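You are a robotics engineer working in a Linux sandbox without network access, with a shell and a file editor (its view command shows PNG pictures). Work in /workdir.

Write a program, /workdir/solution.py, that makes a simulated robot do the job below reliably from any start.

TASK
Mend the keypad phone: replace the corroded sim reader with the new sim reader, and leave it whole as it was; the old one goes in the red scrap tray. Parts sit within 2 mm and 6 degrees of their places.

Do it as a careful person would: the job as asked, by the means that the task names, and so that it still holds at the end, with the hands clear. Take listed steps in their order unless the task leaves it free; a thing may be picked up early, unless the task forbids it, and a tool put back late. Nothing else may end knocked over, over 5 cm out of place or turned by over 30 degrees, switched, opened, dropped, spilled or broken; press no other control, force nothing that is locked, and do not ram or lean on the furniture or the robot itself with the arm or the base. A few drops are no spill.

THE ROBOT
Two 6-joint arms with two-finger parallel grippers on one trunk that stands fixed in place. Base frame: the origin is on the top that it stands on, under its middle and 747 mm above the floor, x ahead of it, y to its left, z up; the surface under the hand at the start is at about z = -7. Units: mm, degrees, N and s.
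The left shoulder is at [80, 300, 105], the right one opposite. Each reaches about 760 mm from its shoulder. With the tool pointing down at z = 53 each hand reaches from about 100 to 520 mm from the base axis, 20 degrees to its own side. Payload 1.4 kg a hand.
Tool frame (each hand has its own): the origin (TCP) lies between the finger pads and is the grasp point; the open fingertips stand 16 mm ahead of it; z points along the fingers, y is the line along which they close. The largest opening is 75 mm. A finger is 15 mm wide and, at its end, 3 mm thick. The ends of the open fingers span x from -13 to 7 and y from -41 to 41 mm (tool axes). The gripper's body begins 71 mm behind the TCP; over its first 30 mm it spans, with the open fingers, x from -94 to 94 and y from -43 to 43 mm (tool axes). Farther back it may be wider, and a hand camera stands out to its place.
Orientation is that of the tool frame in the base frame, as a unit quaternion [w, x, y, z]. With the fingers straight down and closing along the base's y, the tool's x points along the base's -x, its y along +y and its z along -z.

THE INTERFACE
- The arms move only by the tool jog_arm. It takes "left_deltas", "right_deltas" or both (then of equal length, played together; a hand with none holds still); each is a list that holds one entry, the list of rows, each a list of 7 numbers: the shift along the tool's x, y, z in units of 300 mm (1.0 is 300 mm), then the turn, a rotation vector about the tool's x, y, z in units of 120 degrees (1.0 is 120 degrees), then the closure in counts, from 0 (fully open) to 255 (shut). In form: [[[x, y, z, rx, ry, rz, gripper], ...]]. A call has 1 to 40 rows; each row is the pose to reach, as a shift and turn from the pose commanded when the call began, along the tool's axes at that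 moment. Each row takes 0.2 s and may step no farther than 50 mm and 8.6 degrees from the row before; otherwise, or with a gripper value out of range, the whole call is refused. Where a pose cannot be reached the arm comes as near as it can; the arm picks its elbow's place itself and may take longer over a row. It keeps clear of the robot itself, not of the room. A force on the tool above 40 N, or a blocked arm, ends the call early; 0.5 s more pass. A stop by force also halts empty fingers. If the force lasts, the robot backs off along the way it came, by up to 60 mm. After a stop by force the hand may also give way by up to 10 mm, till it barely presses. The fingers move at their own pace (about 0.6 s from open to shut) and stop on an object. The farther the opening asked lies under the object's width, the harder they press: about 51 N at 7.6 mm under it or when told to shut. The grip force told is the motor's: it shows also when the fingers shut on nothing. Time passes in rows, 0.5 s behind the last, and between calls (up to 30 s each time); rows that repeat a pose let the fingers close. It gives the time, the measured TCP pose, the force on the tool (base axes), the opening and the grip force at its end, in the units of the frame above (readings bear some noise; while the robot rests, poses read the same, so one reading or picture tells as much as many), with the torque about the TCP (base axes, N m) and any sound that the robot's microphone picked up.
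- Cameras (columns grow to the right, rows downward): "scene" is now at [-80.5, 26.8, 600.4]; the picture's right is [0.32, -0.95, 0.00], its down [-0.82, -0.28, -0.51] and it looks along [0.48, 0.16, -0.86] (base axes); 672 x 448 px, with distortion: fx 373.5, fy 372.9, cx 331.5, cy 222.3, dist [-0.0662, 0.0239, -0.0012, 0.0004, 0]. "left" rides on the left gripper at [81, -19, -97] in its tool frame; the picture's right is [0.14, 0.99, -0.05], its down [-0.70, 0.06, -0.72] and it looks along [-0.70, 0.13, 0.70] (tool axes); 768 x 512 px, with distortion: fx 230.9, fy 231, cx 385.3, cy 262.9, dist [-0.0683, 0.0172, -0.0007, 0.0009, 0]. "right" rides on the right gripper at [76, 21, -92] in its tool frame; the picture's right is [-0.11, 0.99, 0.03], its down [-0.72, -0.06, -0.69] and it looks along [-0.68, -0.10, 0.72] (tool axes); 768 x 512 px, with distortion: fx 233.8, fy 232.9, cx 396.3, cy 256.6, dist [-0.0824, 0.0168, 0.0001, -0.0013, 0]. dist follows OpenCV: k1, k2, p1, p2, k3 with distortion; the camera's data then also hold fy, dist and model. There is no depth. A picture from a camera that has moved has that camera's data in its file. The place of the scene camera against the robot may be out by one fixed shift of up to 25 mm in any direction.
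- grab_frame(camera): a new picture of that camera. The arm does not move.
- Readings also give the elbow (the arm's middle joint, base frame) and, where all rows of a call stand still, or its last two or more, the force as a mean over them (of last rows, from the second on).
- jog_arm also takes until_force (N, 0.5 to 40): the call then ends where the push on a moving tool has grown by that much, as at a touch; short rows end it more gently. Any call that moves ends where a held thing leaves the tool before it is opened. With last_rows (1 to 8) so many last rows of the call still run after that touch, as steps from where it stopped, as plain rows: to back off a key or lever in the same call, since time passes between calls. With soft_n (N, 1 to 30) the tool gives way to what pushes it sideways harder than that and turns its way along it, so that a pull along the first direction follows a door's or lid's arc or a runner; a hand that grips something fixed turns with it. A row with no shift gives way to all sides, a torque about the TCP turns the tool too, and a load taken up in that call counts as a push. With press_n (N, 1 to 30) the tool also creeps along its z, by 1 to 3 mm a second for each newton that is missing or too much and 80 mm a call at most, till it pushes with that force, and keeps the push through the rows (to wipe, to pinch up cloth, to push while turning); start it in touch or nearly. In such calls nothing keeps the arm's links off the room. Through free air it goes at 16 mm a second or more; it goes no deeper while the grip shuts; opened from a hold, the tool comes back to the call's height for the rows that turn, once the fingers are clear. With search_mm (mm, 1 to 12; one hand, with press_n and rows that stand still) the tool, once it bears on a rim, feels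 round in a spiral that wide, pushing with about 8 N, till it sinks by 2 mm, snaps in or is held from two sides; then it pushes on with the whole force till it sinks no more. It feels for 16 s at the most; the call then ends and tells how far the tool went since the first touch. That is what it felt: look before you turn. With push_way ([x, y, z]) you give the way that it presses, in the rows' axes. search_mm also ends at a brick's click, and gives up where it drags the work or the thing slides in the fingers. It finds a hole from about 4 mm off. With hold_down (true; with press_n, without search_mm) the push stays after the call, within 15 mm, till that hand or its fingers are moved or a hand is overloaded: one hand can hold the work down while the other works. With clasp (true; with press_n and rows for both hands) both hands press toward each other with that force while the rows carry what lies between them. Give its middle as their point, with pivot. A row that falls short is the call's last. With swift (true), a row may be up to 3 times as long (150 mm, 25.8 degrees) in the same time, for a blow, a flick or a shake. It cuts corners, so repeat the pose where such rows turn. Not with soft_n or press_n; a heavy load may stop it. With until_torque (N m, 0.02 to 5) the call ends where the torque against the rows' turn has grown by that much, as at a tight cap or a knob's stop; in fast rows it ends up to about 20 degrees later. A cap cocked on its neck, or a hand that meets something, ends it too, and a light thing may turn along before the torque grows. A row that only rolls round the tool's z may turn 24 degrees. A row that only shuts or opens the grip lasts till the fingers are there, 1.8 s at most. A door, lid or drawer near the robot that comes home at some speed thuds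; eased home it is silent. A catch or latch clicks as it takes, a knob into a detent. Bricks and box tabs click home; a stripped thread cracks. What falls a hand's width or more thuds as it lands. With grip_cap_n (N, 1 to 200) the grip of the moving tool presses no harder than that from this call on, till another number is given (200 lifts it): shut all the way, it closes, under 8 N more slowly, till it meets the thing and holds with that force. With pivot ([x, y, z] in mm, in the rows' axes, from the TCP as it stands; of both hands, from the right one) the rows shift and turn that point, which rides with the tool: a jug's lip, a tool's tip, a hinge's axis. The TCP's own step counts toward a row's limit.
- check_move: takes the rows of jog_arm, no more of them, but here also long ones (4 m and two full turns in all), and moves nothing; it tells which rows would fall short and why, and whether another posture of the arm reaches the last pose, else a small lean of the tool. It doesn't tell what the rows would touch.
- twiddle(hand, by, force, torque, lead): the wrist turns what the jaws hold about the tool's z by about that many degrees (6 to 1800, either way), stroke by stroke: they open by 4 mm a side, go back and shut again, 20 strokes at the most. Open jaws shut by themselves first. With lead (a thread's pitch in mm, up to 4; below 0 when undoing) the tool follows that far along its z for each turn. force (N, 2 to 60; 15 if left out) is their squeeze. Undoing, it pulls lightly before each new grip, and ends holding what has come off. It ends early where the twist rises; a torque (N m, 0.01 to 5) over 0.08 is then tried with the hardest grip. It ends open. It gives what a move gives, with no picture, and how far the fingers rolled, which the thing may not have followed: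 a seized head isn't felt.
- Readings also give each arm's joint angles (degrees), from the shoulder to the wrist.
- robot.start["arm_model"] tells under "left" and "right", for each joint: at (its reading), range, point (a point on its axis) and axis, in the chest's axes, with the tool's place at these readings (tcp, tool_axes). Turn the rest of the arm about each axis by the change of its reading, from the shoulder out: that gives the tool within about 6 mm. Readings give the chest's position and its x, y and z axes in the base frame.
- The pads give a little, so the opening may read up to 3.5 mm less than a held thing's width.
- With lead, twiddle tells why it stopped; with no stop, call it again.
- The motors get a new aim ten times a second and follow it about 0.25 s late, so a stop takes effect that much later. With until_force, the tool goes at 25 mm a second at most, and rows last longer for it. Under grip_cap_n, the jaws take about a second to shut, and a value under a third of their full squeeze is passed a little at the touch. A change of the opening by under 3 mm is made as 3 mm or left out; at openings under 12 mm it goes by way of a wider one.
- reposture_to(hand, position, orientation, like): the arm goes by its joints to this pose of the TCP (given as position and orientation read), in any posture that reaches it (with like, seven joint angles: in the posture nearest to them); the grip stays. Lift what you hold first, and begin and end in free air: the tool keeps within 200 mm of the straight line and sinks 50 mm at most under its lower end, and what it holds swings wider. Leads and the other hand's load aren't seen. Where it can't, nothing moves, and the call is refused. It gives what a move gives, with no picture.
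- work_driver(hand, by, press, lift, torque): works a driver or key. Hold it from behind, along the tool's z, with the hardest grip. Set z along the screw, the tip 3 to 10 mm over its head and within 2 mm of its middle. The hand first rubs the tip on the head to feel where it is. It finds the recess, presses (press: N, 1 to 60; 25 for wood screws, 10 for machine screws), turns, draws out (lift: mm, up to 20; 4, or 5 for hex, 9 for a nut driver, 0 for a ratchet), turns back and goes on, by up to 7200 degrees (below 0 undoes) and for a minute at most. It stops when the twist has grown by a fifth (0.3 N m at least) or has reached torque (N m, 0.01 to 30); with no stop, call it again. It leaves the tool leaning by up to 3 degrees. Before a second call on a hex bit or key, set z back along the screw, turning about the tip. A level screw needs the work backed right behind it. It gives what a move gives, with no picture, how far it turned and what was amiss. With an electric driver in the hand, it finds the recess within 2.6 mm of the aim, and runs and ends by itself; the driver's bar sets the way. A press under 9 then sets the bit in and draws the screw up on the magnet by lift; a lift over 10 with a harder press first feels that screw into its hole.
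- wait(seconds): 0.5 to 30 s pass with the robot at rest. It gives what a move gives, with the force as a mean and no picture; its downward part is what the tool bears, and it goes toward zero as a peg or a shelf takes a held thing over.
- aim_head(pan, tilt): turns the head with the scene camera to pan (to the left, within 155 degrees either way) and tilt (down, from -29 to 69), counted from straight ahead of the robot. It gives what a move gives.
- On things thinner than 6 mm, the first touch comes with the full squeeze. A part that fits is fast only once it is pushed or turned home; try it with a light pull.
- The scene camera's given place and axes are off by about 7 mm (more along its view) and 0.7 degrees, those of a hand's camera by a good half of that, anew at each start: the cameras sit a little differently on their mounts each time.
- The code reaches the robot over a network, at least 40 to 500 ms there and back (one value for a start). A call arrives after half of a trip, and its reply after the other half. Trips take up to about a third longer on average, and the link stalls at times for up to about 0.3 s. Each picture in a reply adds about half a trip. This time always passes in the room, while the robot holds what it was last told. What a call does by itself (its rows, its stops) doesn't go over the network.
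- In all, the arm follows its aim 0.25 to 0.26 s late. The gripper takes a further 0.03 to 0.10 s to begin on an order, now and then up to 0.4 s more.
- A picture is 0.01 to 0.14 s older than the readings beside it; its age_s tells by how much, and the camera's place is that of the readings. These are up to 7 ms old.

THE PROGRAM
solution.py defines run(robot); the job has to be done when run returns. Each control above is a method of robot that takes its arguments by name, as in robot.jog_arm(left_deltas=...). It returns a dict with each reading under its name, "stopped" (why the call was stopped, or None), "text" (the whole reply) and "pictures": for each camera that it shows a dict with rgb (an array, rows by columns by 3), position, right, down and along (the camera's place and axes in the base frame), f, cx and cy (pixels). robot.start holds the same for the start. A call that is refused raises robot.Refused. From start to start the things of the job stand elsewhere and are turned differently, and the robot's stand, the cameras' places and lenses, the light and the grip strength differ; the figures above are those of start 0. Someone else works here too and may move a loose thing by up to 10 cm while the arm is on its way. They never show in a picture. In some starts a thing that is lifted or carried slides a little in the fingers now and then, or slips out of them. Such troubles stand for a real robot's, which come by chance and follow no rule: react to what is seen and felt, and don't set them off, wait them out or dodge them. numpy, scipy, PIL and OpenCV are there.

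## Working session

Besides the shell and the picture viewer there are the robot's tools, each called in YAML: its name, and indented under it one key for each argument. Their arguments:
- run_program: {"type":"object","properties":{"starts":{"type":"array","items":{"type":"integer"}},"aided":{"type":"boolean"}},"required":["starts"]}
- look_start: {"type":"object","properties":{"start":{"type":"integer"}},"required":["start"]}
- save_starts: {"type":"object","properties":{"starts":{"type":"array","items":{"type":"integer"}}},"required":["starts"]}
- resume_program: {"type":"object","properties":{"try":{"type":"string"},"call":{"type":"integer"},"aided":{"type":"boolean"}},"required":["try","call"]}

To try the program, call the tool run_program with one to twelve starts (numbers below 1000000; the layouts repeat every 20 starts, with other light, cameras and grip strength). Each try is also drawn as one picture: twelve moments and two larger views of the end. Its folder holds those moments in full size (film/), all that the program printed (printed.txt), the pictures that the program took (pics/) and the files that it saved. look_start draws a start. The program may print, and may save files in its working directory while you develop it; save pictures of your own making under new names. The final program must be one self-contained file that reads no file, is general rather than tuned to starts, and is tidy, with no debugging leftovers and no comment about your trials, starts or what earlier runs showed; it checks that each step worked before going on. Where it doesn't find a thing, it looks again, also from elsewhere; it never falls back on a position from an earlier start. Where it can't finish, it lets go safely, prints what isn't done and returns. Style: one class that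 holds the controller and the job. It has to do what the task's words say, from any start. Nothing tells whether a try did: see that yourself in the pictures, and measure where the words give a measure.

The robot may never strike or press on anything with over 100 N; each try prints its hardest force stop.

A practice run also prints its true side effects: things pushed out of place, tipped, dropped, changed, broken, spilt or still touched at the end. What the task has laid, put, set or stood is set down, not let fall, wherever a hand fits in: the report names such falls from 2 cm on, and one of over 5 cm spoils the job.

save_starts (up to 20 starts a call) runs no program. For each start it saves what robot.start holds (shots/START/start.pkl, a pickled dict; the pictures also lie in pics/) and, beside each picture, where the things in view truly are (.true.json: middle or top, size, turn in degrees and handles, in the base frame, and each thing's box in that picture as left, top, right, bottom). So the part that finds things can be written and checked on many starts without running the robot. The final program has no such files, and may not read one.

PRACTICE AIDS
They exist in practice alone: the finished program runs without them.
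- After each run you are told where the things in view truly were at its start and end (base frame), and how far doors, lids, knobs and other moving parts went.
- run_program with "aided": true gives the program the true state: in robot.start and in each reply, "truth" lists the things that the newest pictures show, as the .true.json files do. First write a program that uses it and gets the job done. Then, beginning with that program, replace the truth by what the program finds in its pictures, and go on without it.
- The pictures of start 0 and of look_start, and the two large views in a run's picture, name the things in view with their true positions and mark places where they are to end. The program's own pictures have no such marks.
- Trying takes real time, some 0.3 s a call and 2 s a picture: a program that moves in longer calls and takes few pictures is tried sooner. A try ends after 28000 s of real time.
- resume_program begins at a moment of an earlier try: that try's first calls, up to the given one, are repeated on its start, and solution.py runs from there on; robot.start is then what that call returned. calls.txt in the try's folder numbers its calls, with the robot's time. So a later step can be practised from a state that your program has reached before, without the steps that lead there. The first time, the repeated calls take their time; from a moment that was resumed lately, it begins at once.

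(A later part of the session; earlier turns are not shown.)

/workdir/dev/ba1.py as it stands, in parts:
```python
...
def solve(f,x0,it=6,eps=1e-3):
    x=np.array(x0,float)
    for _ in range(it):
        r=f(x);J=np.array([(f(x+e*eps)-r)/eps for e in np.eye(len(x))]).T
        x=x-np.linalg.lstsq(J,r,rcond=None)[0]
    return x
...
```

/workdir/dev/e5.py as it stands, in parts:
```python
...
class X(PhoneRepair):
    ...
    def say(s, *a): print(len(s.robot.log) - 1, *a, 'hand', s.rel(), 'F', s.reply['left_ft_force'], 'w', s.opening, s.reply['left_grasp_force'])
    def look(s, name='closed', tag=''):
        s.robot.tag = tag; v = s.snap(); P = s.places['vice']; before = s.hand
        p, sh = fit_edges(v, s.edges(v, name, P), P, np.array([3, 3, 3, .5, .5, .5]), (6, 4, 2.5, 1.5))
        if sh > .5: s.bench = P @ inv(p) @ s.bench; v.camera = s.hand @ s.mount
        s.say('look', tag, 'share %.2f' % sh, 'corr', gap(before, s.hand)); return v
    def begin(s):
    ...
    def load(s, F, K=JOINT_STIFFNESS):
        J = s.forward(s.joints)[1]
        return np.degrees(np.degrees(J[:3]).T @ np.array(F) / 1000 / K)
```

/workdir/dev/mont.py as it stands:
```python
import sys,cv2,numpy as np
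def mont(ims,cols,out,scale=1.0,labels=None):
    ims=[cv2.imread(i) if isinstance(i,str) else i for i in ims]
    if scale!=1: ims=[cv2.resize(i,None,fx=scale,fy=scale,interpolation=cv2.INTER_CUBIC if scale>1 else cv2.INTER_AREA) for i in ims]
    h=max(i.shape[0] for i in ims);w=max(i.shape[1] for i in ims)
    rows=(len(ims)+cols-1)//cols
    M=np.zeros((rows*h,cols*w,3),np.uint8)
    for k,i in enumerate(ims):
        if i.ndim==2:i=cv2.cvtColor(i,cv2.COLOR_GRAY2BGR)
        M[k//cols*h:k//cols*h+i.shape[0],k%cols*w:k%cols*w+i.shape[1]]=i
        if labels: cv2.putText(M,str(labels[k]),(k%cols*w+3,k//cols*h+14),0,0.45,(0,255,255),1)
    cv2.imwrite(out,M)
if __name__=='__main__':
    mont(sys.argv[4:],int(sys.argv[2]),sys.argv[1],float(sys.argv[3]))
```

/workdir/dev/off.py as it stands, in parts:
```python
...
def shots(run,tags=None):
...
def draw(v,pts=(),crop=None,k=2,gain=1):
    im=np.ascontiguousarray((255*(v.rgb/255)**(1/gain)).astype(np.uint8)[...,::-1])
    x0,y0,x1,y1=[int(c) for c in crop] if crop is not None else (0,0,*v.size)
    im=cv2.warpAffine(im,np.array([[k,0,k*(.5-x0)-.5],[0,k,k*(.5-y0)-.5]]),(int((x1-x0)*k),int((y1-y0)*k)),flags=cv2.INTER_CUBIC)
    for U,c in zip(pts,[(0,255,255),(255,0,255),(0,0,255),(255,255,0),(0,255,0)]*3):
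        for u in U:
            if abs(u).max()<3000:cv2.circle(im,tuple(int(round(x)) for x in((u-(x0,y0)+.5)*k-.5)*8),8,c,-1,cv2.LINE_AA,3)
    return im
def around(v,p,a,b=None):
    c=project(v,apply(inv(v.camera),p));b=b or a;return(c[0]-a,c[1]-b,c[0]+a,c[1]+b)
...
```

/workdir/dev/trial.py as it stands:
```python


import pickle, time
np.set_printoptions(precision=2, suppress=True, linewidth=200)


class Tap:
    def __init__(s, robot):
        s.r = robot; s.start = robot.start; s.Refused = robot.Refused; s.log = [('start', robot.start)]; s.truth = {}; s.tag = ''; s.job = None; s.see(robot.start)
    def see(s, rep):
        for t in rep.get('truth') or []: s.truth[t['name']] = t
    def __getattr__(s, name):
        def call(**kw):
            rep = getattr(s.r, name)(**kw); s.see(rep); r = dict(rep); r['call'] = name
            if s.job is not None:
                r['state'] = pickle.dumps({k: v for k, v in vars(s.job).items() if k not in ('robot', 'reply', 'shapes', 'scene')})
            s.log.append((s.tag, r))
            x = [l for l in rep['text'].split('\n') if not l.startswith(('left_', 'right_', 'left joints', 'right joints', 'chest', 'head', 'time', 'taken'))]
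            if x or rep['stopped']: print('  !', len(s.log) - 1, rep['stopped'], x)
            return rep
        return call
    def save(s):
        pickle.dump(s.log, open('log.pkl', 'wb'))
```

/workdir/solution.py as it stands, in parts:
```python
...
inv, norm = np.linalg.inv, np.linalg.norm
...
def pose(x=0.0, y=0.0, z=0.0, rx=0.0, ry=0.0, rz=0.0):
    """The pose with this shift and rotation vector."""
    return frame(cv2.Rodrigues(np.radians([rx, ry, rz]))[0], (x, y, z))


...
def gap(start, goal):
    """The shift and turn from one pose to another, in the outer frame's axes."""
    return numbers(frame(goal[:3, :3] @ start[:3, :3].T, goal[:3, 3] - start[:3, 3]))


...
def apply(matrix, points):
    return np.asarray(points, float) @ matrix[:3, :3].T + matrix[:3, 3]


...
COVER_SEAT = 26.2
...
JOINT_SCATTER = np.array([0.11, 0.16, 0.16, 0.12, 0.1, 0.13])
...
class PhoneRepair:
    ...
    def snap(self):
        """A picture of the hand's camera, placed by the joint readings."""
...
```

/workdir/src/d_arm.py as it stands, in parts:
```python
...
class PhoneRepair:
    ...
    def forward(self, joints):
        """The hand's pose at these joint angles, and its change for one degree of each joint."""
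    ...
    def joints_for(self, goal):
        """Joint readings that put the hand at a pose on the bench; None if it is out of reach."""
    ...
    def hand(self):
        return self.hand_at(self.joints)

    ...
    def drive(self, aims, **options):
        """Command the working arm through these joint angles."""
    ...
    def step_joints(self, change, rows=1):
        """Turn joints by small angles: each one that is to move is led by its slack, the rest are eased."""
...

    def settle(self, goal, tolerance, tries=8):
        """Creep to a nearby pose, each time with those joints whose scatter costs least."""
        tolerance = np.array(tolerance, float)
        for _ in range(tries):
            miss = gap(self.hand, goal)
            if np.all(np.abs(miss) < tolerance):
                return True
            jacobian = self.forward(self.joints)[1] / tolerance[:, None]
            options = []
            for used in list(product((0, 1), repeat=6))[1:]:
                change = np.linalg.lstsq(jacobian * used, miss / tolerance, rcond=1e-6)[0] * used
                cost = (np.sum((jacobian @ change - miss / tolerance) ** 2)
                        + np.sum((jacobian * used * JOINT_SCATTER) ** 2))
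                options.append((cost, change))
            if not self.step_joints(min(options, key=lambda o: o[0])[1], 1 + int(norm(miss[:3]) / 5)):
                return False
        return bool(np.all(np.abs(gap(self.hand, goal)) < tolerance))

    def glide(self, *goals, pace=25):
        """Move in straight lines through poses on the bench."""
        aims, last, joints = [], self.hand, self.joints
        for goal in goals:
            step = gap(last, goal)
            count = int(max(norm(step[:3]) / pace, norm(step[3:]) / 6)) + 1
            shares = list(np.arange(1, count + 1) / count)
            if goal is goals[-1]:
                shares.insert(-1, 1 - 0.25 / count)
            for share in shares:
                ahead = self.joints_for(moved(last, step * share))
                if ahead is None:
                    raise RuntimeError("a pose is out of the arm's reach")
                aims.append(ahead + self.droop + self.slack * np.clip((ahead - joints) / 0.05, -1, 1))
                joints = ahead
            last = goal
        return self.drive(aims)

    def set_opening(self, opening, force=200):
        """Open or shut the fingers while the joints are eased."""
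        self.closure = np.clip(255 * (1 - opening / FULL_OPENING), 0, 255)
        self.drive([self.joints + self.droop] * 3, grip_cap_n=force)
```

View /workdir/v/a.png

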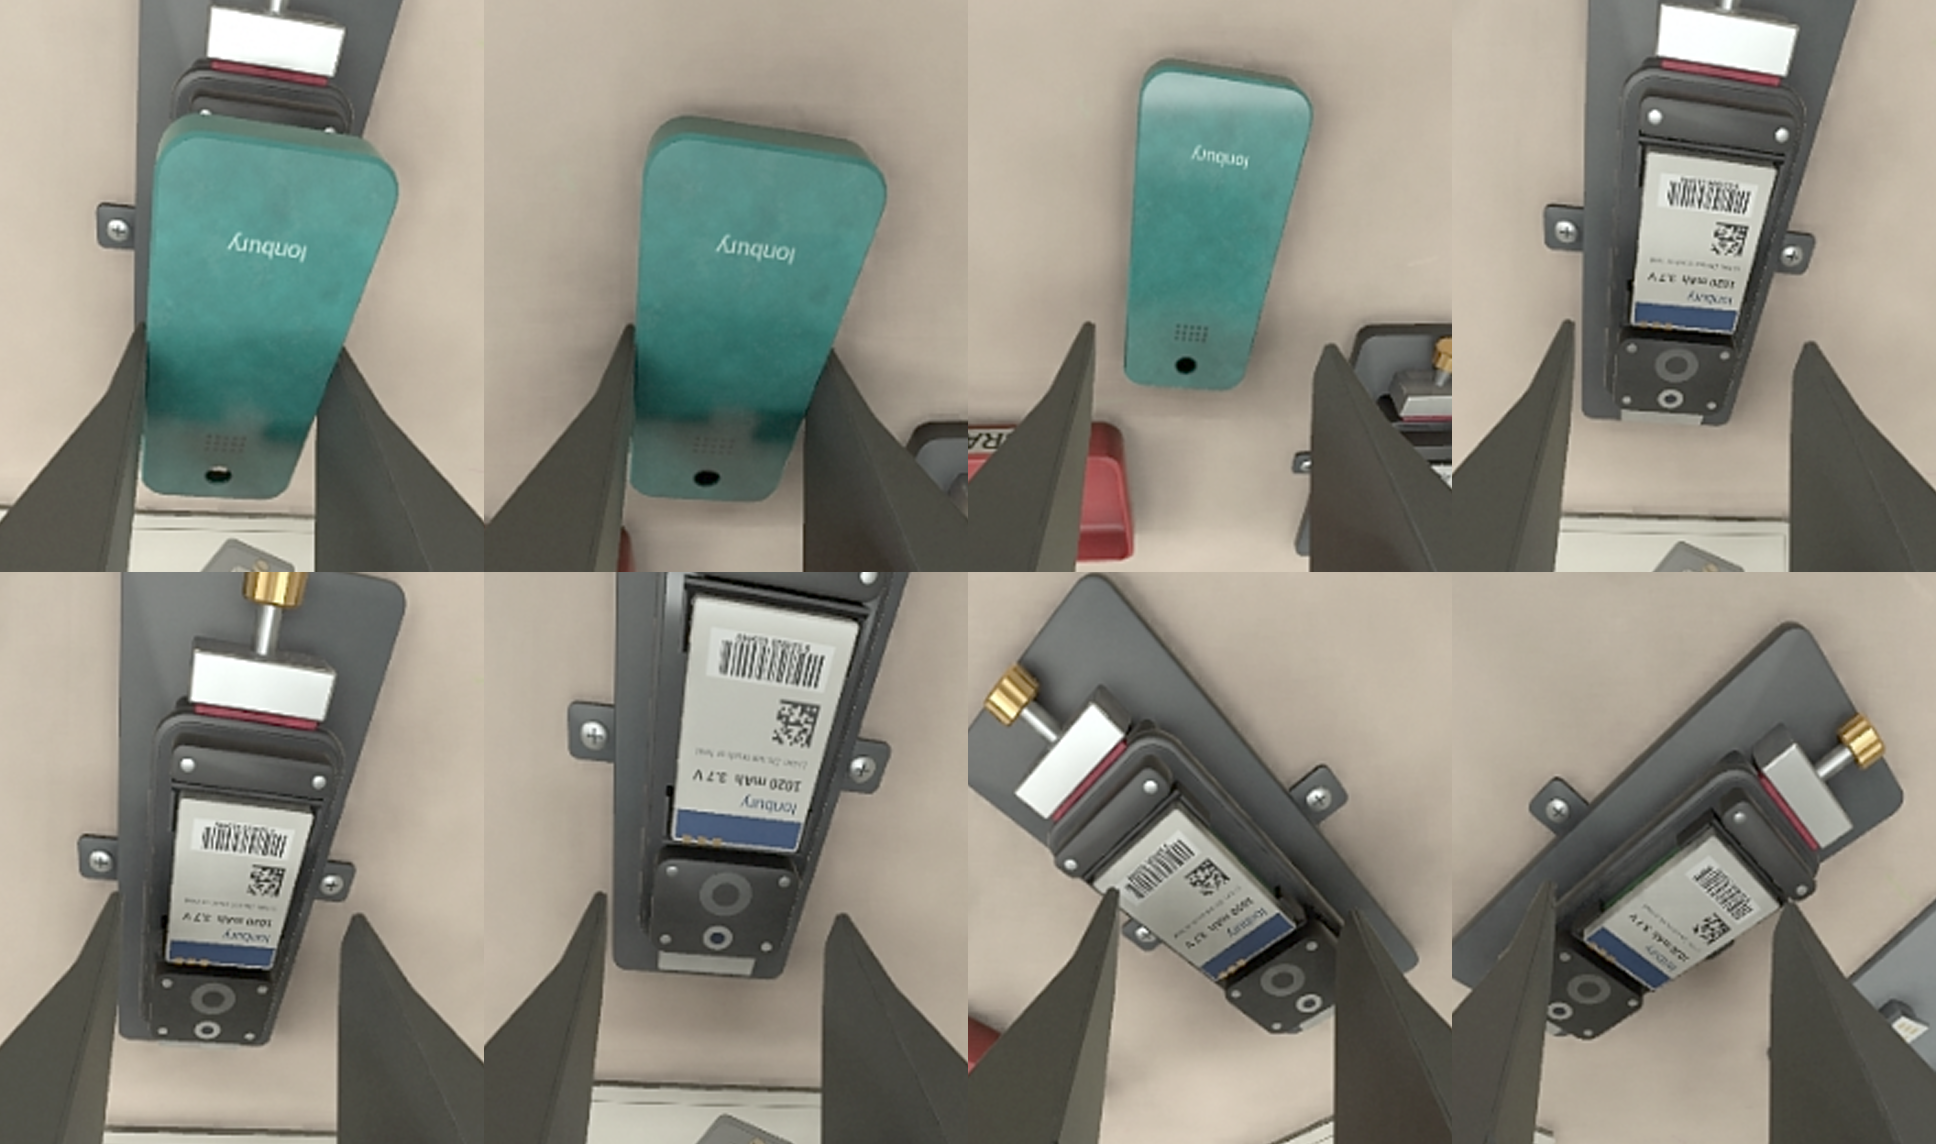

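```bash
cd /workdir/dev; cat > steps.py <<'EOF'
from off import *
def table(run,a,b):
    log=pickle.load(open(f'/workdir/runs/{run}/log.pkl','rb'))
    st=[pickle.loads(r['state']) if 'state' in r else None for t,r in log]
    for i in range(a,b):
        if log[i][1].get('call')!='jog_arm':continue
        s0,s1=st[i],st[i+1];lead=s1['aim']-s0['joints']-s0['droop'];want=np.where(abs(lead)>1e-6,lead-np.sign(lead)*s0['slack'],0)
        print(i,'want',want,'got',s1['joints']-s0['joints'],'lag',s1['aim']-s1['joints'])
    print(s1['droop'],s1['slack'])
if __name__=='__main__':table(sys.argv[1],int(sys.argv[2]),int(sys.argv[3]))
EOF
python3 steps.py 007_start0 18 44
```

```text
18 want [-0.56  1.33  0.   -1.56  0.   -1.55] got [-0.8   1.34 -0.   -1.34  0.1  -1.7 ] lag [-0.29  0.92  0.   -0.88 -0.1  -0.51]
19 want [ 0.    0.    0.   -0.23 -0.57  0.  ] got [ 0.1  -0.03 -0.03 -0.3  -0.5  -0.3 ] lag [ 0.01  0.02  0.03 -0.69 -0.95  0.37]
20 want [0.   0.   0.   0.   0.   0.06] got [ 0.05 -0.02  0.    0.02 -0.03  0.1 ] lag [ 0.06  0.01 -0.   -0.08 -0.    0.67]
21 want [0.   0.   0.   0.   0.16 0.  ] got [ 0.05  0.    0.01  0.01  0.33 -0.11] lag [ 0.05 -0.01 -0.01 -0.07  0.69  0.15]
22 want [0.   0.   0.   0.   0.   0.37] got [-0.09  0.   -0.01 -0.01 -0.    0.3 ] lag [ 0.2  -0.01  0.01 -0.06 -0.1   0.77]
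23 want [ 0.    0.    0.    0.   -0.19  0.  ] got [ 0.07  0.   -0.   -0.   -0.24  0.11] lag [ 0.03 -0.01  0.   -0.06 -0.94 -0.03]
24 want [ 0.    0.    0.    0.    0.15 -0.17] got [-0.03 -0.    0.01  0.01  0.22 -0.4 ] lag [ 0.13 -0.   -0.01 -0.08  0.74 -0.34]
25 want [0.   0.   0.   0.   0.   0.41] got [-0.02  0.   -0.01 -0.01  0.01  0.1 ] lag [ 0.13 -0.01  0.01 -0.05 -0.13  1.14]
27 want [0.   0.57 0.   0.   0.   0.39] got [ 0.06  0.15 -0.   -0.04 -0.03  0.61] lag [ 0.04  1.35  0.   -0.03 -0.08  0.75]
28 want [ 0.    0.42  0.    0.    0.   -0.44] got [ 0.05  0.37  0.01  0.03  0.03 -0.21] lag [ 0.06  1.17 -0.01 -0.1  -0.14 -0.66]
29 want [0.   0.   0.   0.   0.17 0.  ] got [ 0.   -0.12  0.01  0.02  0.3  -0.1 ] lag [ 0.1   0.33 -0.01 -0.09  0.64  0.22]
30 want [0.   0.   0.   0.   0.   0.29] got [ 0.01  0.   -0.   -0.   -0.01  0.4 ] lag [ 0.09  0.2   0.   -0.06 -0.17  0.67]
31 want [ 0.    0.    0.    0.    0.   -0.15] got [-0.    0.02 -0.03  0.06  0.   -0.2 ] lag [ 0.11  0.18  0.03 -0.12 -0.18 -0.54]
32 want [0.  0.  0.  0.  0.  0.1] got [ 0.01 -0.02  0.02 -0.06 -0.01  0.1 ] lag [ 0.09  0.22 -0.02 -0.   -0.16  0.75]
33 want [ 0.    0.    0.    0.    0.   -0.08] got [-0.    0.05 -0.04  0.1  -0.    0.  ] lag [ 0.11  0.16  0.04 -0.16 -0.17 -0.64]
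34 want [ 0.  0.  0.  0.  0. -0.] got [-0.  -0.   0.   0.   0.  -0.1] lag [ 0.11  0.21 -0.   -0.07 -0.17 -0.5 ]
36 want [ 0.   0.   0.   0.  -0.3  0. ] got [-0.06  0.02  0.05 -0.05 -0.46 -0.  ] lag [ 0.16  0.18 -0.05 -0.02 -0.9   0.1 ]
37 want [ 0.    0.    0.    0.    0.   -0.13] got [ 0.02  0.02 -0.03  0.04 -0.12 -0.  ] lag [ 0.09  0.18  0.03 -0.1   0.01 -0.68]
38 want [0.  0.  0.  0.  0.2 0. ] got [ 0.02 -0.04  0.05 -0.1   0.29  0.  ] lag [ 0.08  0.25 -0.05  0.03  0.69  0.04]
39 want [0.   0.   0.   0.   0.   0.01] got [ 0.01  0.03 -0.02  0.04 -0.01  0.1 ] lag [ 0.09  0.18  0.02 -0.1  -0.13  0.61]
40 want [ 0.   0.   0.   0.   0.  -0.1] got [ 0.    0.02 -0.03  0.06 -0.   -0.19] lag [ 0.1   0.18  0.03 -0.12 -0.14 -0.55]
41 want [0.   0.   0.   0.   0.   0.14] got [ 0.02 -0.05  0.03 -0.02 -0.01  0.1 ] lag [ 0.08  0.25 -0.03 -0.05 -0.14  0.74]
42 want [ 0.  0.  0.  0.  0. -0.] got [-0.    0.03 -0.03  0.03 -0.   -0.1 ] lag [ 0.11  0.17  0.03 -0.09 -0.14 -0.49]
43 want [0.  0.  0.  0.  0.  0.1] got [-0.04  0.02 -0.01 -0.02  0.02  0.1 ] lag [ 0.14  0.19  0.01 -0.05 -0.17  0.77]
[ 0.11  0.21  0.   -0.07 -0.14  0.12] [0.52 0.94 1.03 0.66 0.89 0.65]
```

```bash
cd /workdir; python3 - <<'EOF'
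s=open('src/d_arm.py').read()
a=s.index("    def settle(");b=s.index("    def glide(")
s=s[:a]+'''    def settle(self, goal, tolerance, tries=8):
        """Creep to a nearby pose, each time with those joints whose scatter costs least."""
        tolerance = np.array(tolerance, float)
        for left in range(tries, 0, -1):
            miss = gap(self.hand, goal) / tolerance
            if norm(miss) < 1.2:
                return
            jacobian = self.forward(self.joints)[1] / tolerance[:, None]
            options = []
            for used in list(product((0, 1), repeat=6))[1:]:
                change = np.linalg.lstsq(jacobian * used, miss, rcond=1e-6)[0] * used
                scatter = np.sum((jacobian * used * JOINT_SCATTER) ** 2)
                options.append((np.sum((jacobian @ change - miss) ** 2) + scatter / left, change))
            rows = 1 + int(norm((miss * tolerance)[:3]) / 5)
            if not self.step_joints(min(options, key=lambda option: option[0])[1], rows):
                return

'''+s[b:]
open('src/d_arm.py','w').write(s)
EOF
cat >> dev/e5.py <<'EOF'
    def go(s, G, name, tol=(.3, .3, .4, .6, .6, .4)):
        for k in range(4):
            s.settle(G, tol); s.look(name, 'go')
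            if norm(gap(s.hand, G) / tol) < 1.8: break
    def touch(s, name, most=8):
        q0 = s.joints; dq = np.linalg.solve(s.forward(q0)[1], [0, 0, -1, 0, 0, 0]); z0 = s.hand[2, 3]
        for z in np.arange(2, most + 5, 1.5):
            s.drive([q0 + s.droop + np.sign(dq) * (abs(dq) > .03) * s.slack + dq * z])
            if z - (z0 - s.hand[2, 3]) > 3: break
        s.look(name, 'touch')
    def pull(s):
        q0 = s.joints; z0 = s.hand[2, 3]
        for F in range(6, 40, 3):
            s.robot.tag = 'pull'; s.drive([q0 + s.droop + s.load([0, 0, F])]); s.say('pull', F)
            if s.hand[2, 3] > z0 + 6: break
    def push(s, Fs):
        q0 = s.joints
        for F in Fs:
            s.robot.tag = 'push'; s.drive([q0 + s.droop + s.load([0, 0, -F])] * 2); s.say('push', F)
    def park(s, K, z, w):
        h = s.hand[2, 3] - K[2, 3]
        s.glide(K @ pose(z=h)); s.glide(K @ pose(z=z + 4)); s.touch('vice'); s.set_opening(w); s.glide(K @ pose(z=25)); s.robot.tag = 'parked'; s.snap(); s.glide(K @ pose(z=60))
    def survey(s, tag, z):
        P = s.places['vice']; s.set_opening(75)
        for g in [pose(-10, 0, z), pose(30, 0, z), pose(-10, 10, z + 3, rz=-50), pose(-20, -10, z + 3, rz=40), pose(-40, 0, z)]:
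            if s.joints_for(P @ g) is not None: s.glide(P @ g); s.look('vice', tag)
EOF
cat > dev/e6r.py <<'EOF'
def run(robot):
    t = Tap(robot); s = X(t); t.job = s
    try:
        P = s.begin(); k = s.scale = {303: .9935, 222: .972, 305: .9715}[int(P[0, 3])]; top = (COVER_SEAT + 12) * k
        K, B = [pose(*p, P[2, 3]) for p in {303: [(200, -10), (370, 200)], 222: [(250, 120), (320, 320)], 305: [(340, 130), (250, 60)]}[int(P[0, 3])]]
        s.set_opening(20); s.go(P @ pose(z=top + 4), 'closed'); s.touch('closed')
        s.glide(P @ pose(z=top + 8)); s.set_opening(60); s.go(P @ pose(z=top - 7), 'closed')
        s.set_opening(0, 30); s.say('grip'); s.pull()
        s.glide(P @ pose(z=top + 25)); s.park(K, 5, 60)
        s.glide(P @ pose(z=60)); s.survey('open', 45)
        s.set_opening(40); s.go(P @ pose(-13 * k, 0, 42 * k), 'vice'); s.go(P @ pose(-13 * k, 0, 33 * k), 'vice')
        s.set_opening(0, 30); s.look('vice', 'grip'); s.pull()
        s.glide(P @ pose(z=60)); s.look('vice', 'held'); s.park(B, 1.5, 45)
        s.glide(P @ pose(z=60)); s.survey('reader', 45)
        c = [v for n, v in t.truth.items() if 'corr' in n][0]; print(c); R = apply(inv(P), c['centre']); print(R)
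        s.set_opening(27); s.go(P @ pose(R[0], R[1], 38 * k), 'vice'); s.go(P @ pose(R[0], R[1], R[2] + 2), 'vice'); s.touch('vice')
        s.set_opening(0, 30); s.look('vice', 'grip'); s.pull()
        s.glide(P @ pose(z=55)); s.look('vice', 'held')
        for g in [pose(-10, 0, 45), pose(30, 0, 45), pose(10, -10, 48, rz=-50), pose(10, 10, 48, rz=40)]:
            if s.joints_for(P @ g) is not None: s.glide(P @ g); s.look('vice', 'empty')
        print([v for k, v in t.truth.items() if 'batt' in k or 'corr' in k or 'cover' in k])
    finally:
        t.save()
EOF
cat src/*.py dev/trial.py dev/e5.py dev/e6r.py > solution.py; python3 -c "import solution"
```

```text
(no output)
```

run_program:
  starts: [0,6,9]
  aided: true

```text
start 0: the program ran to its end; ended at 269 s after 301 calls; force stops 0; side effects: kp old is still touched; picture: runs/008_start0/film.png
truly, at the start (base frame, mm): new sim reader middle [251.0, 226.0, 10.0], turned -65.0 degrees; teal back cover middle [303.0, 101.0, 26.0], turned -83.0 degrees; scrap top [335.0, -83.0, -3.0], turned -83.0 degrees; spares rest middle [231.0, 267.0, 0.0], turned -65.0 degrees; red scrap tray middle [335.0, -83.0, 5.0], turned -83.0 degrees; leaflet middle [589.0, 5.0, 136.0], turned -82.0 degrees
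truly, at the end (base frame, mm): new sim reader middle [251.0, 226.0, 10.0], turned -65.0 degrees; white battery middle [373.0, 195.0, -5.0], turned -91.0 degrees; teal back cover middle [203.0, -11.0, -1.0], turned -90.0 degrees; corroded sim reader middle [311.0, 108.0, 44.0], turned -45.0 degrees; scrap top [335.0, -83.0, -3.0], turned -83.0 degrees; spares rest middle [231.0, 267.0, 0.0], turned -65.0 degrees; red scrap tray middle [335.0, -83.0, 5.0], turned -83.0 degrees; leaflet middle [589.0, 5.0, 136.0], turned -82.0 degrees
-0.73  28.77   0.31   0.11  -0.01] F [1.0, -1.1, 4.7] w 26.9 0.0
279 look grip share 0.92 corr [ 0.3  -0.19 -0.57  0.04 -0.03  0.02] hand [-12.75  -0.76  28.72   0.29   0.11  -0.05] F [-0.3, 3.3, -2.0] w 23.0 29.2
280 pull 6 hand [-12.85  -0.58  29.14   0.29   0.1   -0.03] F [0.0, 2.7, -3.7] w 22.7 27.1
281 pull 9 hand [-12.81  -0.27  29.4    0.35   0.03  -0.15] F [0.7, 0.5, -0.5] w 21.6 29.8
282 pull 12 hand [-12.61  -0.31  29.51   0.25   0.09  -0.06] F [0.2, -1.0, -2.0] w 21.6 30.0
283 pull 15 hand [-12.21  -0.34  29.58   0.21   0.01  -0.03] F [2.1, -1.0, -4.7] w 21.6 29.5
284 pull 18 hand [-12.5   -0.13  29.86   0.27   0.08  -0.04] F [0.1, 0.7, -6.1] w 21.6 29.6
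285 pull 21 hand [-12.63  -0.2   30.07   0.28   0.1   -0.05] F [0.0, 1.6, -10.0] w 21.6 29.7
286 pull 24 hand [-12.6    0.06  30.65   0.25   0.05  -0.03] F [-0.7, 0.6, -11.9] w 21.6 29.6
287 pull 27 hand [-12.5   -0.17  30.84   0.2    0.01  -0.04] F [1.1, 2.0, -14.5] w 21.6 29.8
288 pull 30 hand [-12.39  -0.21  31.14   0.14  -0.07  -0.04] F [2.2, -0.4, -16.6] w 21.6 29.5
289 pull 33 hand [-12.62  -0.27  31.07   0.11   0.03  -0.02] F [-0.9, 1.6, -18.7] w 21.6 29.4
290 pull 36 hand [-12.53  -0.29  31.26   0.1    0.01  -0.02] F [0.5, 1.2, -21.2] w 21.6 29.7
291 pull 39 hand [-12.54  -0.42  31.53   0.06  -0.02  -0.03] F [0.8, 1.3, -24.1] w 21.6 29.8
293 look held share 0.91 corr [-0.8  -2.82 -1.26 -0.11  0.1  -0.34] hand [-12.49  -0.05  29.11   1.55   2.98  -0.18] F [-10.0, 3.8, -11.7] w 21.6 29.6
295 look empty share 0.94 corr [-0.01  0.4   0.24 -0.    0.   -0.12] hand [-12.61  -0.09  29.07   1.18   1.49  -0.17] F [7.0, -5.0, -1.7] w 21.6 29.6
297 look empty share 0.89 corr [-2.74 -0.66  0.69  0.04  0.33 -0.17] hand [-12.41  -0.09  30.06   1.73   8.8   -0.21] F [-16.4, 0.6, -6.3] w 21.6 29.8
299 look empty share 0.97 corr [ 3.34  2.82  0.02 -0.17 -0.08  0.46] hand [ 13.39  -8.24  46.5    0.13  -0.17 -49.18] F [5.3, -3.5, 1.7] w 18.2 28.9
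301 look empty share 0.98 corr [-0.31 -1.35 -0.02  0.49  0.13  0.13] hand [ 9.64  7.37 48.18  0.44 -0.28 39.47] F [4.4, -3.9, 1.5] w 18.2 29.1
[{'name': 'teal back cover', 'centre': [203.0, -11.0, -1.0], 'size': [48.0, 109.0, 12.0], 'yaw': -90.0, 'tilt': 0, 'foot_top_z': [-7.0, 5.0]}, {'name': 'white battery', 'centre': [373.0, 195.0, -5.0], 'size': [32.0, 51.0, 5.0], 'yaw': -91.0, 'tilt': 0, 'foot_top_z': [-7.0, -2.0]}, {'name': 'corroded sim reader', 'centre': [310.0, 108.0, 44.0], 'size': [19.0, 16.0, 4.0], 'yaw': -45.0, 'tilt': 10, 'foot_top_z': [40.0, 48.0]}]

start 6: the program ran to its end; ended at 315 s after 277 calls; force stops 0; side effects: none; picture: runs/008_start6/film.png
truly, at the start (base frame, mm): teal back cover middle [222.0, 214.0, 25.0], turned -88.0 degrees; scrap top [241.0, 23.0, -3.0], turned -81.0 degrees; leaflet middle [477.0, 215.0, 125.0], turned -90.0 degrees; red scrap tray middle [241.0, 23.0, 5.0], turned -81.0 degrees; spares rest middle [219.0, 439.0, 1.0], turned -100.0 degrees; lid rest middle [260.0, -690.0, 1.0], turned -88.0 degrees
truly, at the end (base frame, mm): new sim reader middle [212.0, 398.0, 11.0], turned -100.0 degrees; teal back cover middle [250.0, 117.0, -1.0], turned -90.0 degrees; corroded sim reader middle [206.0, 221.0, 23.0], turned -141.0 degrees; scrap top [240.0, 16.0, -3.0], turned -83.0 degrees; red scrap tray middle [240.0, 16.0, 5.0], turned -83.0 degrees; spares rest middle [219.0, 439.0, 1.0], turned -100.0 degrees; leaflet middle [478.0, 215.0, 125.0], turned -90.0 degrees; lid rest middle [260.0, -690.0, 1.0], turned -88.0 degrees
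1.2 28.7
256 pull 6 hand [-11.78  -0.04  28.21   0.11  -0.55  -0.2 ] F [-0.8, 2.1, -6.1] w 21.2 29.1
257 pull 9 hand [-11.77  -0.14  28.37   0.09  -0.56  -0.21] F [-1.2, 2.6, -8.5] w 21.2 28.7
258 pull 12 hand [-11.57  -0.14  28.49   0.06  -0.66  -0.2 ] F [0.2, 0.5, -10.0] w 21.2 28.3
259 pull 15 hand [-11.54  -0.25  28.69   0.05  -0.65  -0.22] F [1.5, 1.9, -11.0] w 21.2 29.0
260 pull 18 hand [-11.69  -0.23  28.81   0.06  -0.61  -0.22] F [-1.6, 0.9, -14.6] w 21.2 28.1
261 pull 21 hand [-11.68  -0.23  28.89   0.06  -0.62  -0.22] F [-0.2, 0.6, -17.4] w 21.2 28.8
262 pull 24 hand [-11.46  -0.51  29.06   0.    -0.67  -0.23] F [-0.5, 3.6, -18.9] w 21.2 28.5
263 pull 27 hand [-11.5   -0.5   29.22   0.03  -0.62  -0.23] F [-2.1, 2.4, -21.7] w 21.2 28.9
264 pull 30 hand [-11.37  -0.51  29.39   0.02  -0.65  -0.23] F [0.4, 2.5, -23.3] w 21.2 28.2
265 pull 33 hand [-11.38  -0.59  29.51  -0.02  -0.71  -0.24] F [0.7, 1.9, -25.6] w 21.2 28.8
266 pull 36 hand [-11.28  -0.54  29.55  -0.08  -0.64  -0.12] F [-2.2, 1.2, -27.7] w 21.2 28.6
267 pull 39 hand [-11.49  -0.72  29.63  -0.04  -0.58  -0.22] F [-2.8, 3.3, -31.6] w 21.2 28.5
269 look held share 0.85 corr [ 0.2  -1.29 -1.35 -0.01 -0.3  -0.37] hand [-11.78   0.05  28.37   0.76   2.11  -0.37] F [-9.0, 0.6, -28.9] w 21.2 28.6
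271 look empty share 0.88 corr [ 0.21 -0.19 -0.2  -0.13  0.11 -0.08] hand [-11.76   0.03  28.36   0.79   2.11  -0.37] F [2.7, -2.7, -23.0] w 21.2 29.0
273 look empty share 0.89 corr [-2.4  -0.89  0.9  -0.01  0.55 -0.04] hand [-11.38  -0.    29.2    0.77   9.32  -0.05] F [-16.4, -2.7, -20.1] w 21.2 28.8
  ! 274 stopped in row 8 (left hand): the held thing left the tool; the commanded pose is now the measured one ['stopped in row 8 (left hand): the held thing left the tool; the commanded pose is now the measured one']
275 look empty share 0.39 corr [0. 0. 0. 0. 0. 0.] hand [  6.35 -10.74  42.45   0.29   2.25 -32.09] F [2.5, 0.7, -2.0] w 16.4 0.1
277 look empty share 0.95 corr [ 2.89  0.42  0.27  0.21 -0.32  0.4 ] hand [12.37 14.2  47.54  1.18  0.05 39.6 ] F [2.6, -1.6, 0.5] w 0.0 3.4
[{'name': 'teal back cover', 'centre': [250.0, 117.0, -1.0], 'size': [47.0, 107.0, 12.0], 'yaw': -90.0, 'tilt': 0, 'foot_top_z': [-7.0, 4.0]}, {'name': 'white battery', 'centre': [324.0, 319.0, -5.0], 'size': [32.0, 50.0, 5.0], 'yaw': -90.0, 'tilt': 0, 'foot_top_z': [-7.0, -2.0]}, {'name': 'corroded sim reader', 'centre': [206.0, 221.0, 23.0], 'size': [19.0, 16.0, 4.0], 'yaw': -141.0, 'tilt': 0, 'foot_top_z': [21.0, 25.0]}]

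start 9: the program ran to its end; ended at 226 s after 241 calls; force stops 0; side effects: kp old is still touched; picture: runs/008_start9/film.png
truly, at the start (base frame, mm): new sim reader middle [169.0, 89.0, 14.0], turned -62.0 degrees; teal back cover middle [305.0, -40.0, 29.0], turned -77.0 degrees; scrap top [359.0, -227.0, 1.0], turned -72.0 degrees; red scrap tray middle [359.0, -227.0, 9.0], turned -72.0 degrees; leaflet middle [563.0, 68.0, 129.0], turned -79.0 degrees; spares rest middle [147.0, 130.0, 5.0], turned -62.0 degrees
truly, at the end (base frame, mm): new sim reader middle [169.0, 89.0, 14.0], turned -62.0 degrees; white battery middle [247.0, 67.0, 2.0], turned -90.0 degrees; teal back cover middle [339.0, 131.0, 3.0], turned -90.0 degrees; corroded sim reader middle [317.0, -27.0, 45.0], turned -37.0 degrees; scrap top [359.0, -227.0, 1.0], turned -72.0 degrees; red scrap tray middle [359.0, -227.0, 9.0], turned -72.0 degrees; spares rest middle [147.0, 130.0, 5.0], turned -62.0 degrees; leaflet middle [563.0, 68.0, 129.0], turned -79.0 degrees
31.04   0.19   0.15   0.2 ] F [-2.2, 3.5, -1.2] w 27.3 0.0
219 look touch share 0.92 corr [-0.4  -0.49  0.05 -0.05 -0.05 -0.05] hand [-12.82  -1.75  28.11  -0.39  -0.09   0.09] F [1.2, -2.0, 2.1] w 27.3 0.1
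221 look grip share 0.92 corr [ 0.73  0.64 -0.15  0.13 -0.01  0.12] hand [-12.3   -0.1   27.93   0.01  -0.09   0.22] F [-0.3, -1.1, -0.1] w 21.1 28.1
222 pull 6 hand [-12.88  -0.3   28.41  -0.02   0.02   0.19] F [-2.8, 4.9, -5.1] w 21.1 27.7
223 pull 9 hand [-12.42  -0.33  28.74  -0.15   0.06   0.28] F [0.2, -0.8, -5.3] w 21.1 27.6
224 pull 12 hand [-12.13  -0.18  29.04  -0.15   0.05   0.32] F [-1.0, 0.4, -7.6] w 21.1 27.5
225 pull 15 hand [-12.46  -0.37  29.35  -0.25   0.1    0.31] F [1.9, -0.6, -10.0] w 21.1 27.4
226 pull 18 hand [-12.36  -0.26  29.74  -0.26   0.13   0.35] F [-0.8, 0.5, -13.1] w 21.1 27.7
227 pull 21 hand [-12.44  -0.16  30.02  -0.3    0.21   0.38] F [-2.5, 2.5, -17.0] w 21.1 28.0
228 pull 24 hand [-12.37  -0.3   30.35  -0.36   0.17   0.38] F [1.4, -0.8, -19.0] w 21.1 27.8
229 pull 27 hand [-12.5   -0.21  30.93  -0.39   0.26   0.41] F [-0.7, -0.5, -21.8] w 21.1 28.0
230 pull 30 hand [-12.83  -0.36  31.23  -0.48   0.23   0.37] F [1.0, -1.8, -23.3] w 21.1 27.3
231 pull 33 hand [-12.52  -0.35  31.53  -0.53   0.28   0.42] F [1.3, -3.3, -24.5] w 21.1 27.6
232 pull 36 hand [-12.92  -0.68  31.95  -0.66   0.34   0.41] F [3.6, -2.4, -26.6] w 21.1 28.0
233 pull 39 hand [-12.95  -0.39  32.24  -0.59   0.37   0.42] F [1.6, -0.6, -29.3] w 21.1 27.7
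235 look held share 0.89 corr [-1.63 -2.35 -0.67 -0.17  0.05 -0.21] hand [-12.17  -0.12  28.48   2.19   2.34  -0.2 ] F [-12.9, 7.8, -11.6] w 21.3 28.4
237 look empty share 0.92 corr [ 0.39  0.57 -0.28  0.13  0.13  0.02] hand [-12.17  -0.1   28.32   1.44   1.    -0.13] F [7.9, -8.9, -2.9] w 21.3 28.4
239 look empty share 0.92 corr [-2.69  0.41  0.72  0.18  0.22 -0.12] hand [-11.97  -0.11  29.35   2.97   7.83  -0.48] F [-17.4, 7.0, -10.2] w 21.3 28.1
241 look empty share 0.95 corr [ 4.79  0.67  0.06  0.14 -0.35  0.49] hand [15.24 11.02 45.84  0.33 -0.19 39.95] F [6.3, -5.7, 1.3] w 17.7 26.7
[{'name': 'teal back cover', 'centre': [339.0, 131.0, 3.0], 'size': [47.0, 107.0, 12.0], 'yaw': -90.0, 'tilt': 0, 'foot_top_z': [-3.0, 9.0]}, {'name': 'white battery', 'centre': [247.0, 67.0, 2.0], 'size': [32.0, 50.0, 5.0], 'yaw': -90.0, 'tilt': 7, 'foot_top_z': [-3.0, 8.0]}, {'name': 'corroded sim reader', 'centre': [316.0, -27.0, 45.0], 'size': [19.0, 16.0, 4.0], 'yaw': -37.0, 'tilt': 7, 'foot_top_z': [42.0, 49.0]}]
```

```bash
cd /workdir
for s in 0 6 9; do grep -E "touch|grip|!|kin|mount" runs/008_start$s/printed.txt | sed 's/  */ /g; s/corr \[[^]]*\]//' | cut -c1-170; grep -B1 "heard" runs/008_start$s/printed.txt | grep pull | sed 's/  */ /g'; done; grep -A8 "look grip" runs/008_start0/printed.txt | head -9 | sed 's/  */ /g' | cut -c1-150; cd dev; python3 -c "
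from off import *
ims=[]
for r,tg,ks in (('008_start0','reader',(1,2,3)),('008_start6','reader',(0,2,3)),('008_start9','reader',(1,)),('008_start0','empty',(2,3))):
  L=shots(r,tg)
  for k in ks:
    j=L[k];v=j.snap();f=v.focal[0]/231;ims.append(draw(v,[],around(v,apply(j.places['vice'],[-13,0,28]),80*f,65*f),4/f,1.6))
mont(ims,3,'../v/a.png')
"
```

```text
mount 1.0 [-79.76 -19.99 109.04 96.03 108.11 48.48]
kin [ 2.13 1.71 -4.69 0.78 -0.52 0.87 -0.27 0.02 -0.68 0.57 -1.77 1.02 -0.51] 1.4874814767067592
55 look touch share 0.87  hand [ 3.32 -2.84 40.44 -0.84 -0.89 0.15] F [1.2, -0.3, 2.1] w 19.9 0.2
87 grip hand [-0.47 0.54 30.39 0.11 0.33 -0.01] F [-0.4, 0.8, -0.3] w 47.0 30.4
 ! 95 None ['heard: pop']
101 look touch share 0.97  hand [-114.92 -99.88 12.92 -0.24 -0.62 -6.82] F [-0.3, 0.3, 2.2] w 47.0 29.4
188 look grip share 0.95  hand [-13.15 -0.06 32.09 0.21 0.07 0.28] F [-0.7, 1.2, -0.2] w 31.4 29.8
 ! 192 None ['heard: pop']
202 look touch share 0.89  hand [81.9 86.48 0.96 -0.3 -0.6 -7.24] F [1.4, 0.4, 4.3] w 31.4 29.6
277 look touch share 0.94  hand [-12.91 -0.73 28.77 0.31 0.11 -0.01] F [1.0, -1.1, 4.7] w 26.9 0.0
279 look grip share 0.92  hand [-12.75 -0.76 28.72 0.29 0.11 -0.05] F [-0.3, 3.3, -2.0] w 23.0 29.2
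94 pull 24 hand [-0.78 0.81 32.11 -0.04 0.33 0.06] F [-1.7, 1.3, -16.3] w 47.0 30.0
191 pull 12 hand [-13.37 -0.38 33.17 0.06 0.06 0.28] F [-2.8, 2.3, -9.7] w 31.4 29.1
mount 0.9714285714285714 [-89.29 -11.03 108.4 94.29 112.77 44.48]
 ! 8 None ["left hand out of reach, approached as far as the arm can: row 6 (row 6: the arm would meet the robot's body; short by 5.0 mm and 2.0 degrees)"]
kin [ 8.69 -0.13 -7.61 0.36 -0.35 0.11 -0.28 -0.06 -0.9 2.78 0.72 0.97 -2.99] 1.9273413578146077
57 look touch share 0.81  hand [ 1.92 -0.24 38.32 -0.59 -1.04 0.12] F [0.9, -0.6, 4.8] w 19.8 0.1
90 grip hand [-0.13 -0.2 29.63 0.45 0.18 -0.75] F [1.1, -0.1, -1.2] w 46.3 28.5
 ! 94 None ['heard: pop']
103 look touch share 0.92  hand [ 24.15 -97.88 10.16 -1.26 -2.09 -1.95] F [4.1, -1.5, 6.7] w 46.0 27.1
176 look grip share 0.87  hand [-12.52 0. 32.18 0.16 0.6 0.12] F [-2.2, 1.3, 0.2] w 30.9 26.8
 ! 179 None ['heard: pop']
189 look touch share 0.92  hand [105.94 102.09 3.59 0.69 0.04 -2.19] F [0.3, 0.6, 7.6] w 30.9 27.3
253 look touch share 0.89  hand [-11.71 -1.15 27.9 -0.09 -0.71 -0.39] F [1.1, 0.6, 3.9] w 27.0 0.1
255 look grip share 0.89  hand [-11.75 0.03 27.96 0.14 -0.61 -0.23] F [1.5, 1.7, 0.9] w 21.2 28.7
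 ! 274 stopped in row 8 (left hand): the held thing left the tool; the commanded pose is now the measured one ['stopped in row 8 (left hand): the held thing left the tool
93 pull 12 hand [-0.14 -0.6 30.12 0.36 0.22 -0.76] F [1.0, 0.1, -6.1] w 46.3 28.6
178 pull 9 hand [-12.73 -0.42 32.63 0.06 0.64 0.21] F [0.0, 1.5, -5.3] w 30.9 26.9
mount 0.9714285714285714 [-70.99 -24.16 100.78 90.22 112.57 44.77]
kin [-10.95 -5.08 -1.54 0.46 -0.28 0.98 0.05 -0.25 0.19 -2.77 0.05 -2.79 -3.07] 1.8792261570578261
48 look touch share 0.86  hand [ 0.12 0.39 38.76 0. 0.3 0.08] F [5.4, -5.5, 7.2] w 19.5 0.1
65 grip hand [ 0.37 -0.22 29.97 -0.2 0.2 0.07] F [0.7, -2.1, 0.1] w 46.3 26.9
 ! 72 None ['heard: pop']
79 look touch share 0.86  hand [ 69.89 161.35 12.27 0.5 0.84 -12.73] F [2.8, -0.2, 6.8] w 46.0 25.7
152 look grip share 0.91  hand [-14.04 -0.06 31.83 -0.07 0.04 0.01] F [-1.7, 0.6, -0.1] w 30.9 27.8
 ! 158 None ['heard: pop']
166 look touch share 0.90  hand [-32.69 118.79 6.07 1.54 0.6 -13.2 ] F [-0.1, -1.3, 7.5] w 30.7 26.7
219 look touch share 0.92  hand [-12.82 -1.75 28.11 -0.39 -0.09 0.09] F [1.2, -2.0, 2.1] w 27.3 0.1
221 look grip share 0.92  hand [-12.3 -0.1 27.93 0.01 -0.09 0.22] F [-0.3, -1.1, -0.1] w 21.1 28.1
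71 pull 21 hand [-0.13 -0.33 32.26 -0.48 0.49 0.17] F [0.4, -0.3, -16.0] w 46.3 27.3
157 pull 18 hand [-14.19 -0.19 33.76 -0.42 0.28 0.14] F [1.3, -1.3, -10.5] w 30.9 27.1
188 look grip share 0.95 corr [ 0.51 0. -0.01 -0.09 0.04 -0.02] hand [-13.15 -0.06 32.09 0.21 0.07 0.28] F [-0.7, 1.2, -0.2] w 31.4 29.8
189 pull 6 hand [-13.23 -0.49 32.47 0.09 0.08 0.28] F [-0.1, 1.7, -3.0] w 31.4 29.4
190 pull 9 hand [-13.08 -0.52 32.91 0.05 0.03 0.29] F [-0.4, 1.6, -6.7] w 31.4 29.1
191 pull 12 hand [-13.37 -0.38 33.17 0.06 0.06 0.28] F [-2.8, 2.3, -9.7] w 31.4 29.1
 ! 192 None ['heard: pop']
192 pull 15 hand [-6.68 -9.96 50.51 -2.68 -1.77 0.15] F [-0.1, 0.4, -2.3] w 31.4 29.8
194 look held share 0.82 corr [-1.37 -1.18 0.15 0.09 0.31 -0.36] hand [-2.48 -2.35 59.89 -0.16 0.14 -0.43] F [-5.5, 3.1, -1.3] w 31.4 29.5
202 look touch share 0.89 corr [ 0.97 0.7 -1.36 0.02 0. 0.28] hand [81.9 86.48 0.96 -0.3 -0.6 -7.24] F [1.4, 0.4, 4.3] w 31.4 29.6
210 look reader share 0.95 corr [ 0.84 0.73 1.25 -0.05 -0.37 0.28] hand [-10.78 0.05 44.63 0.11 0.03 -0.26] F [4.5, -2.9, 0.5] w 74.5 0.1
```

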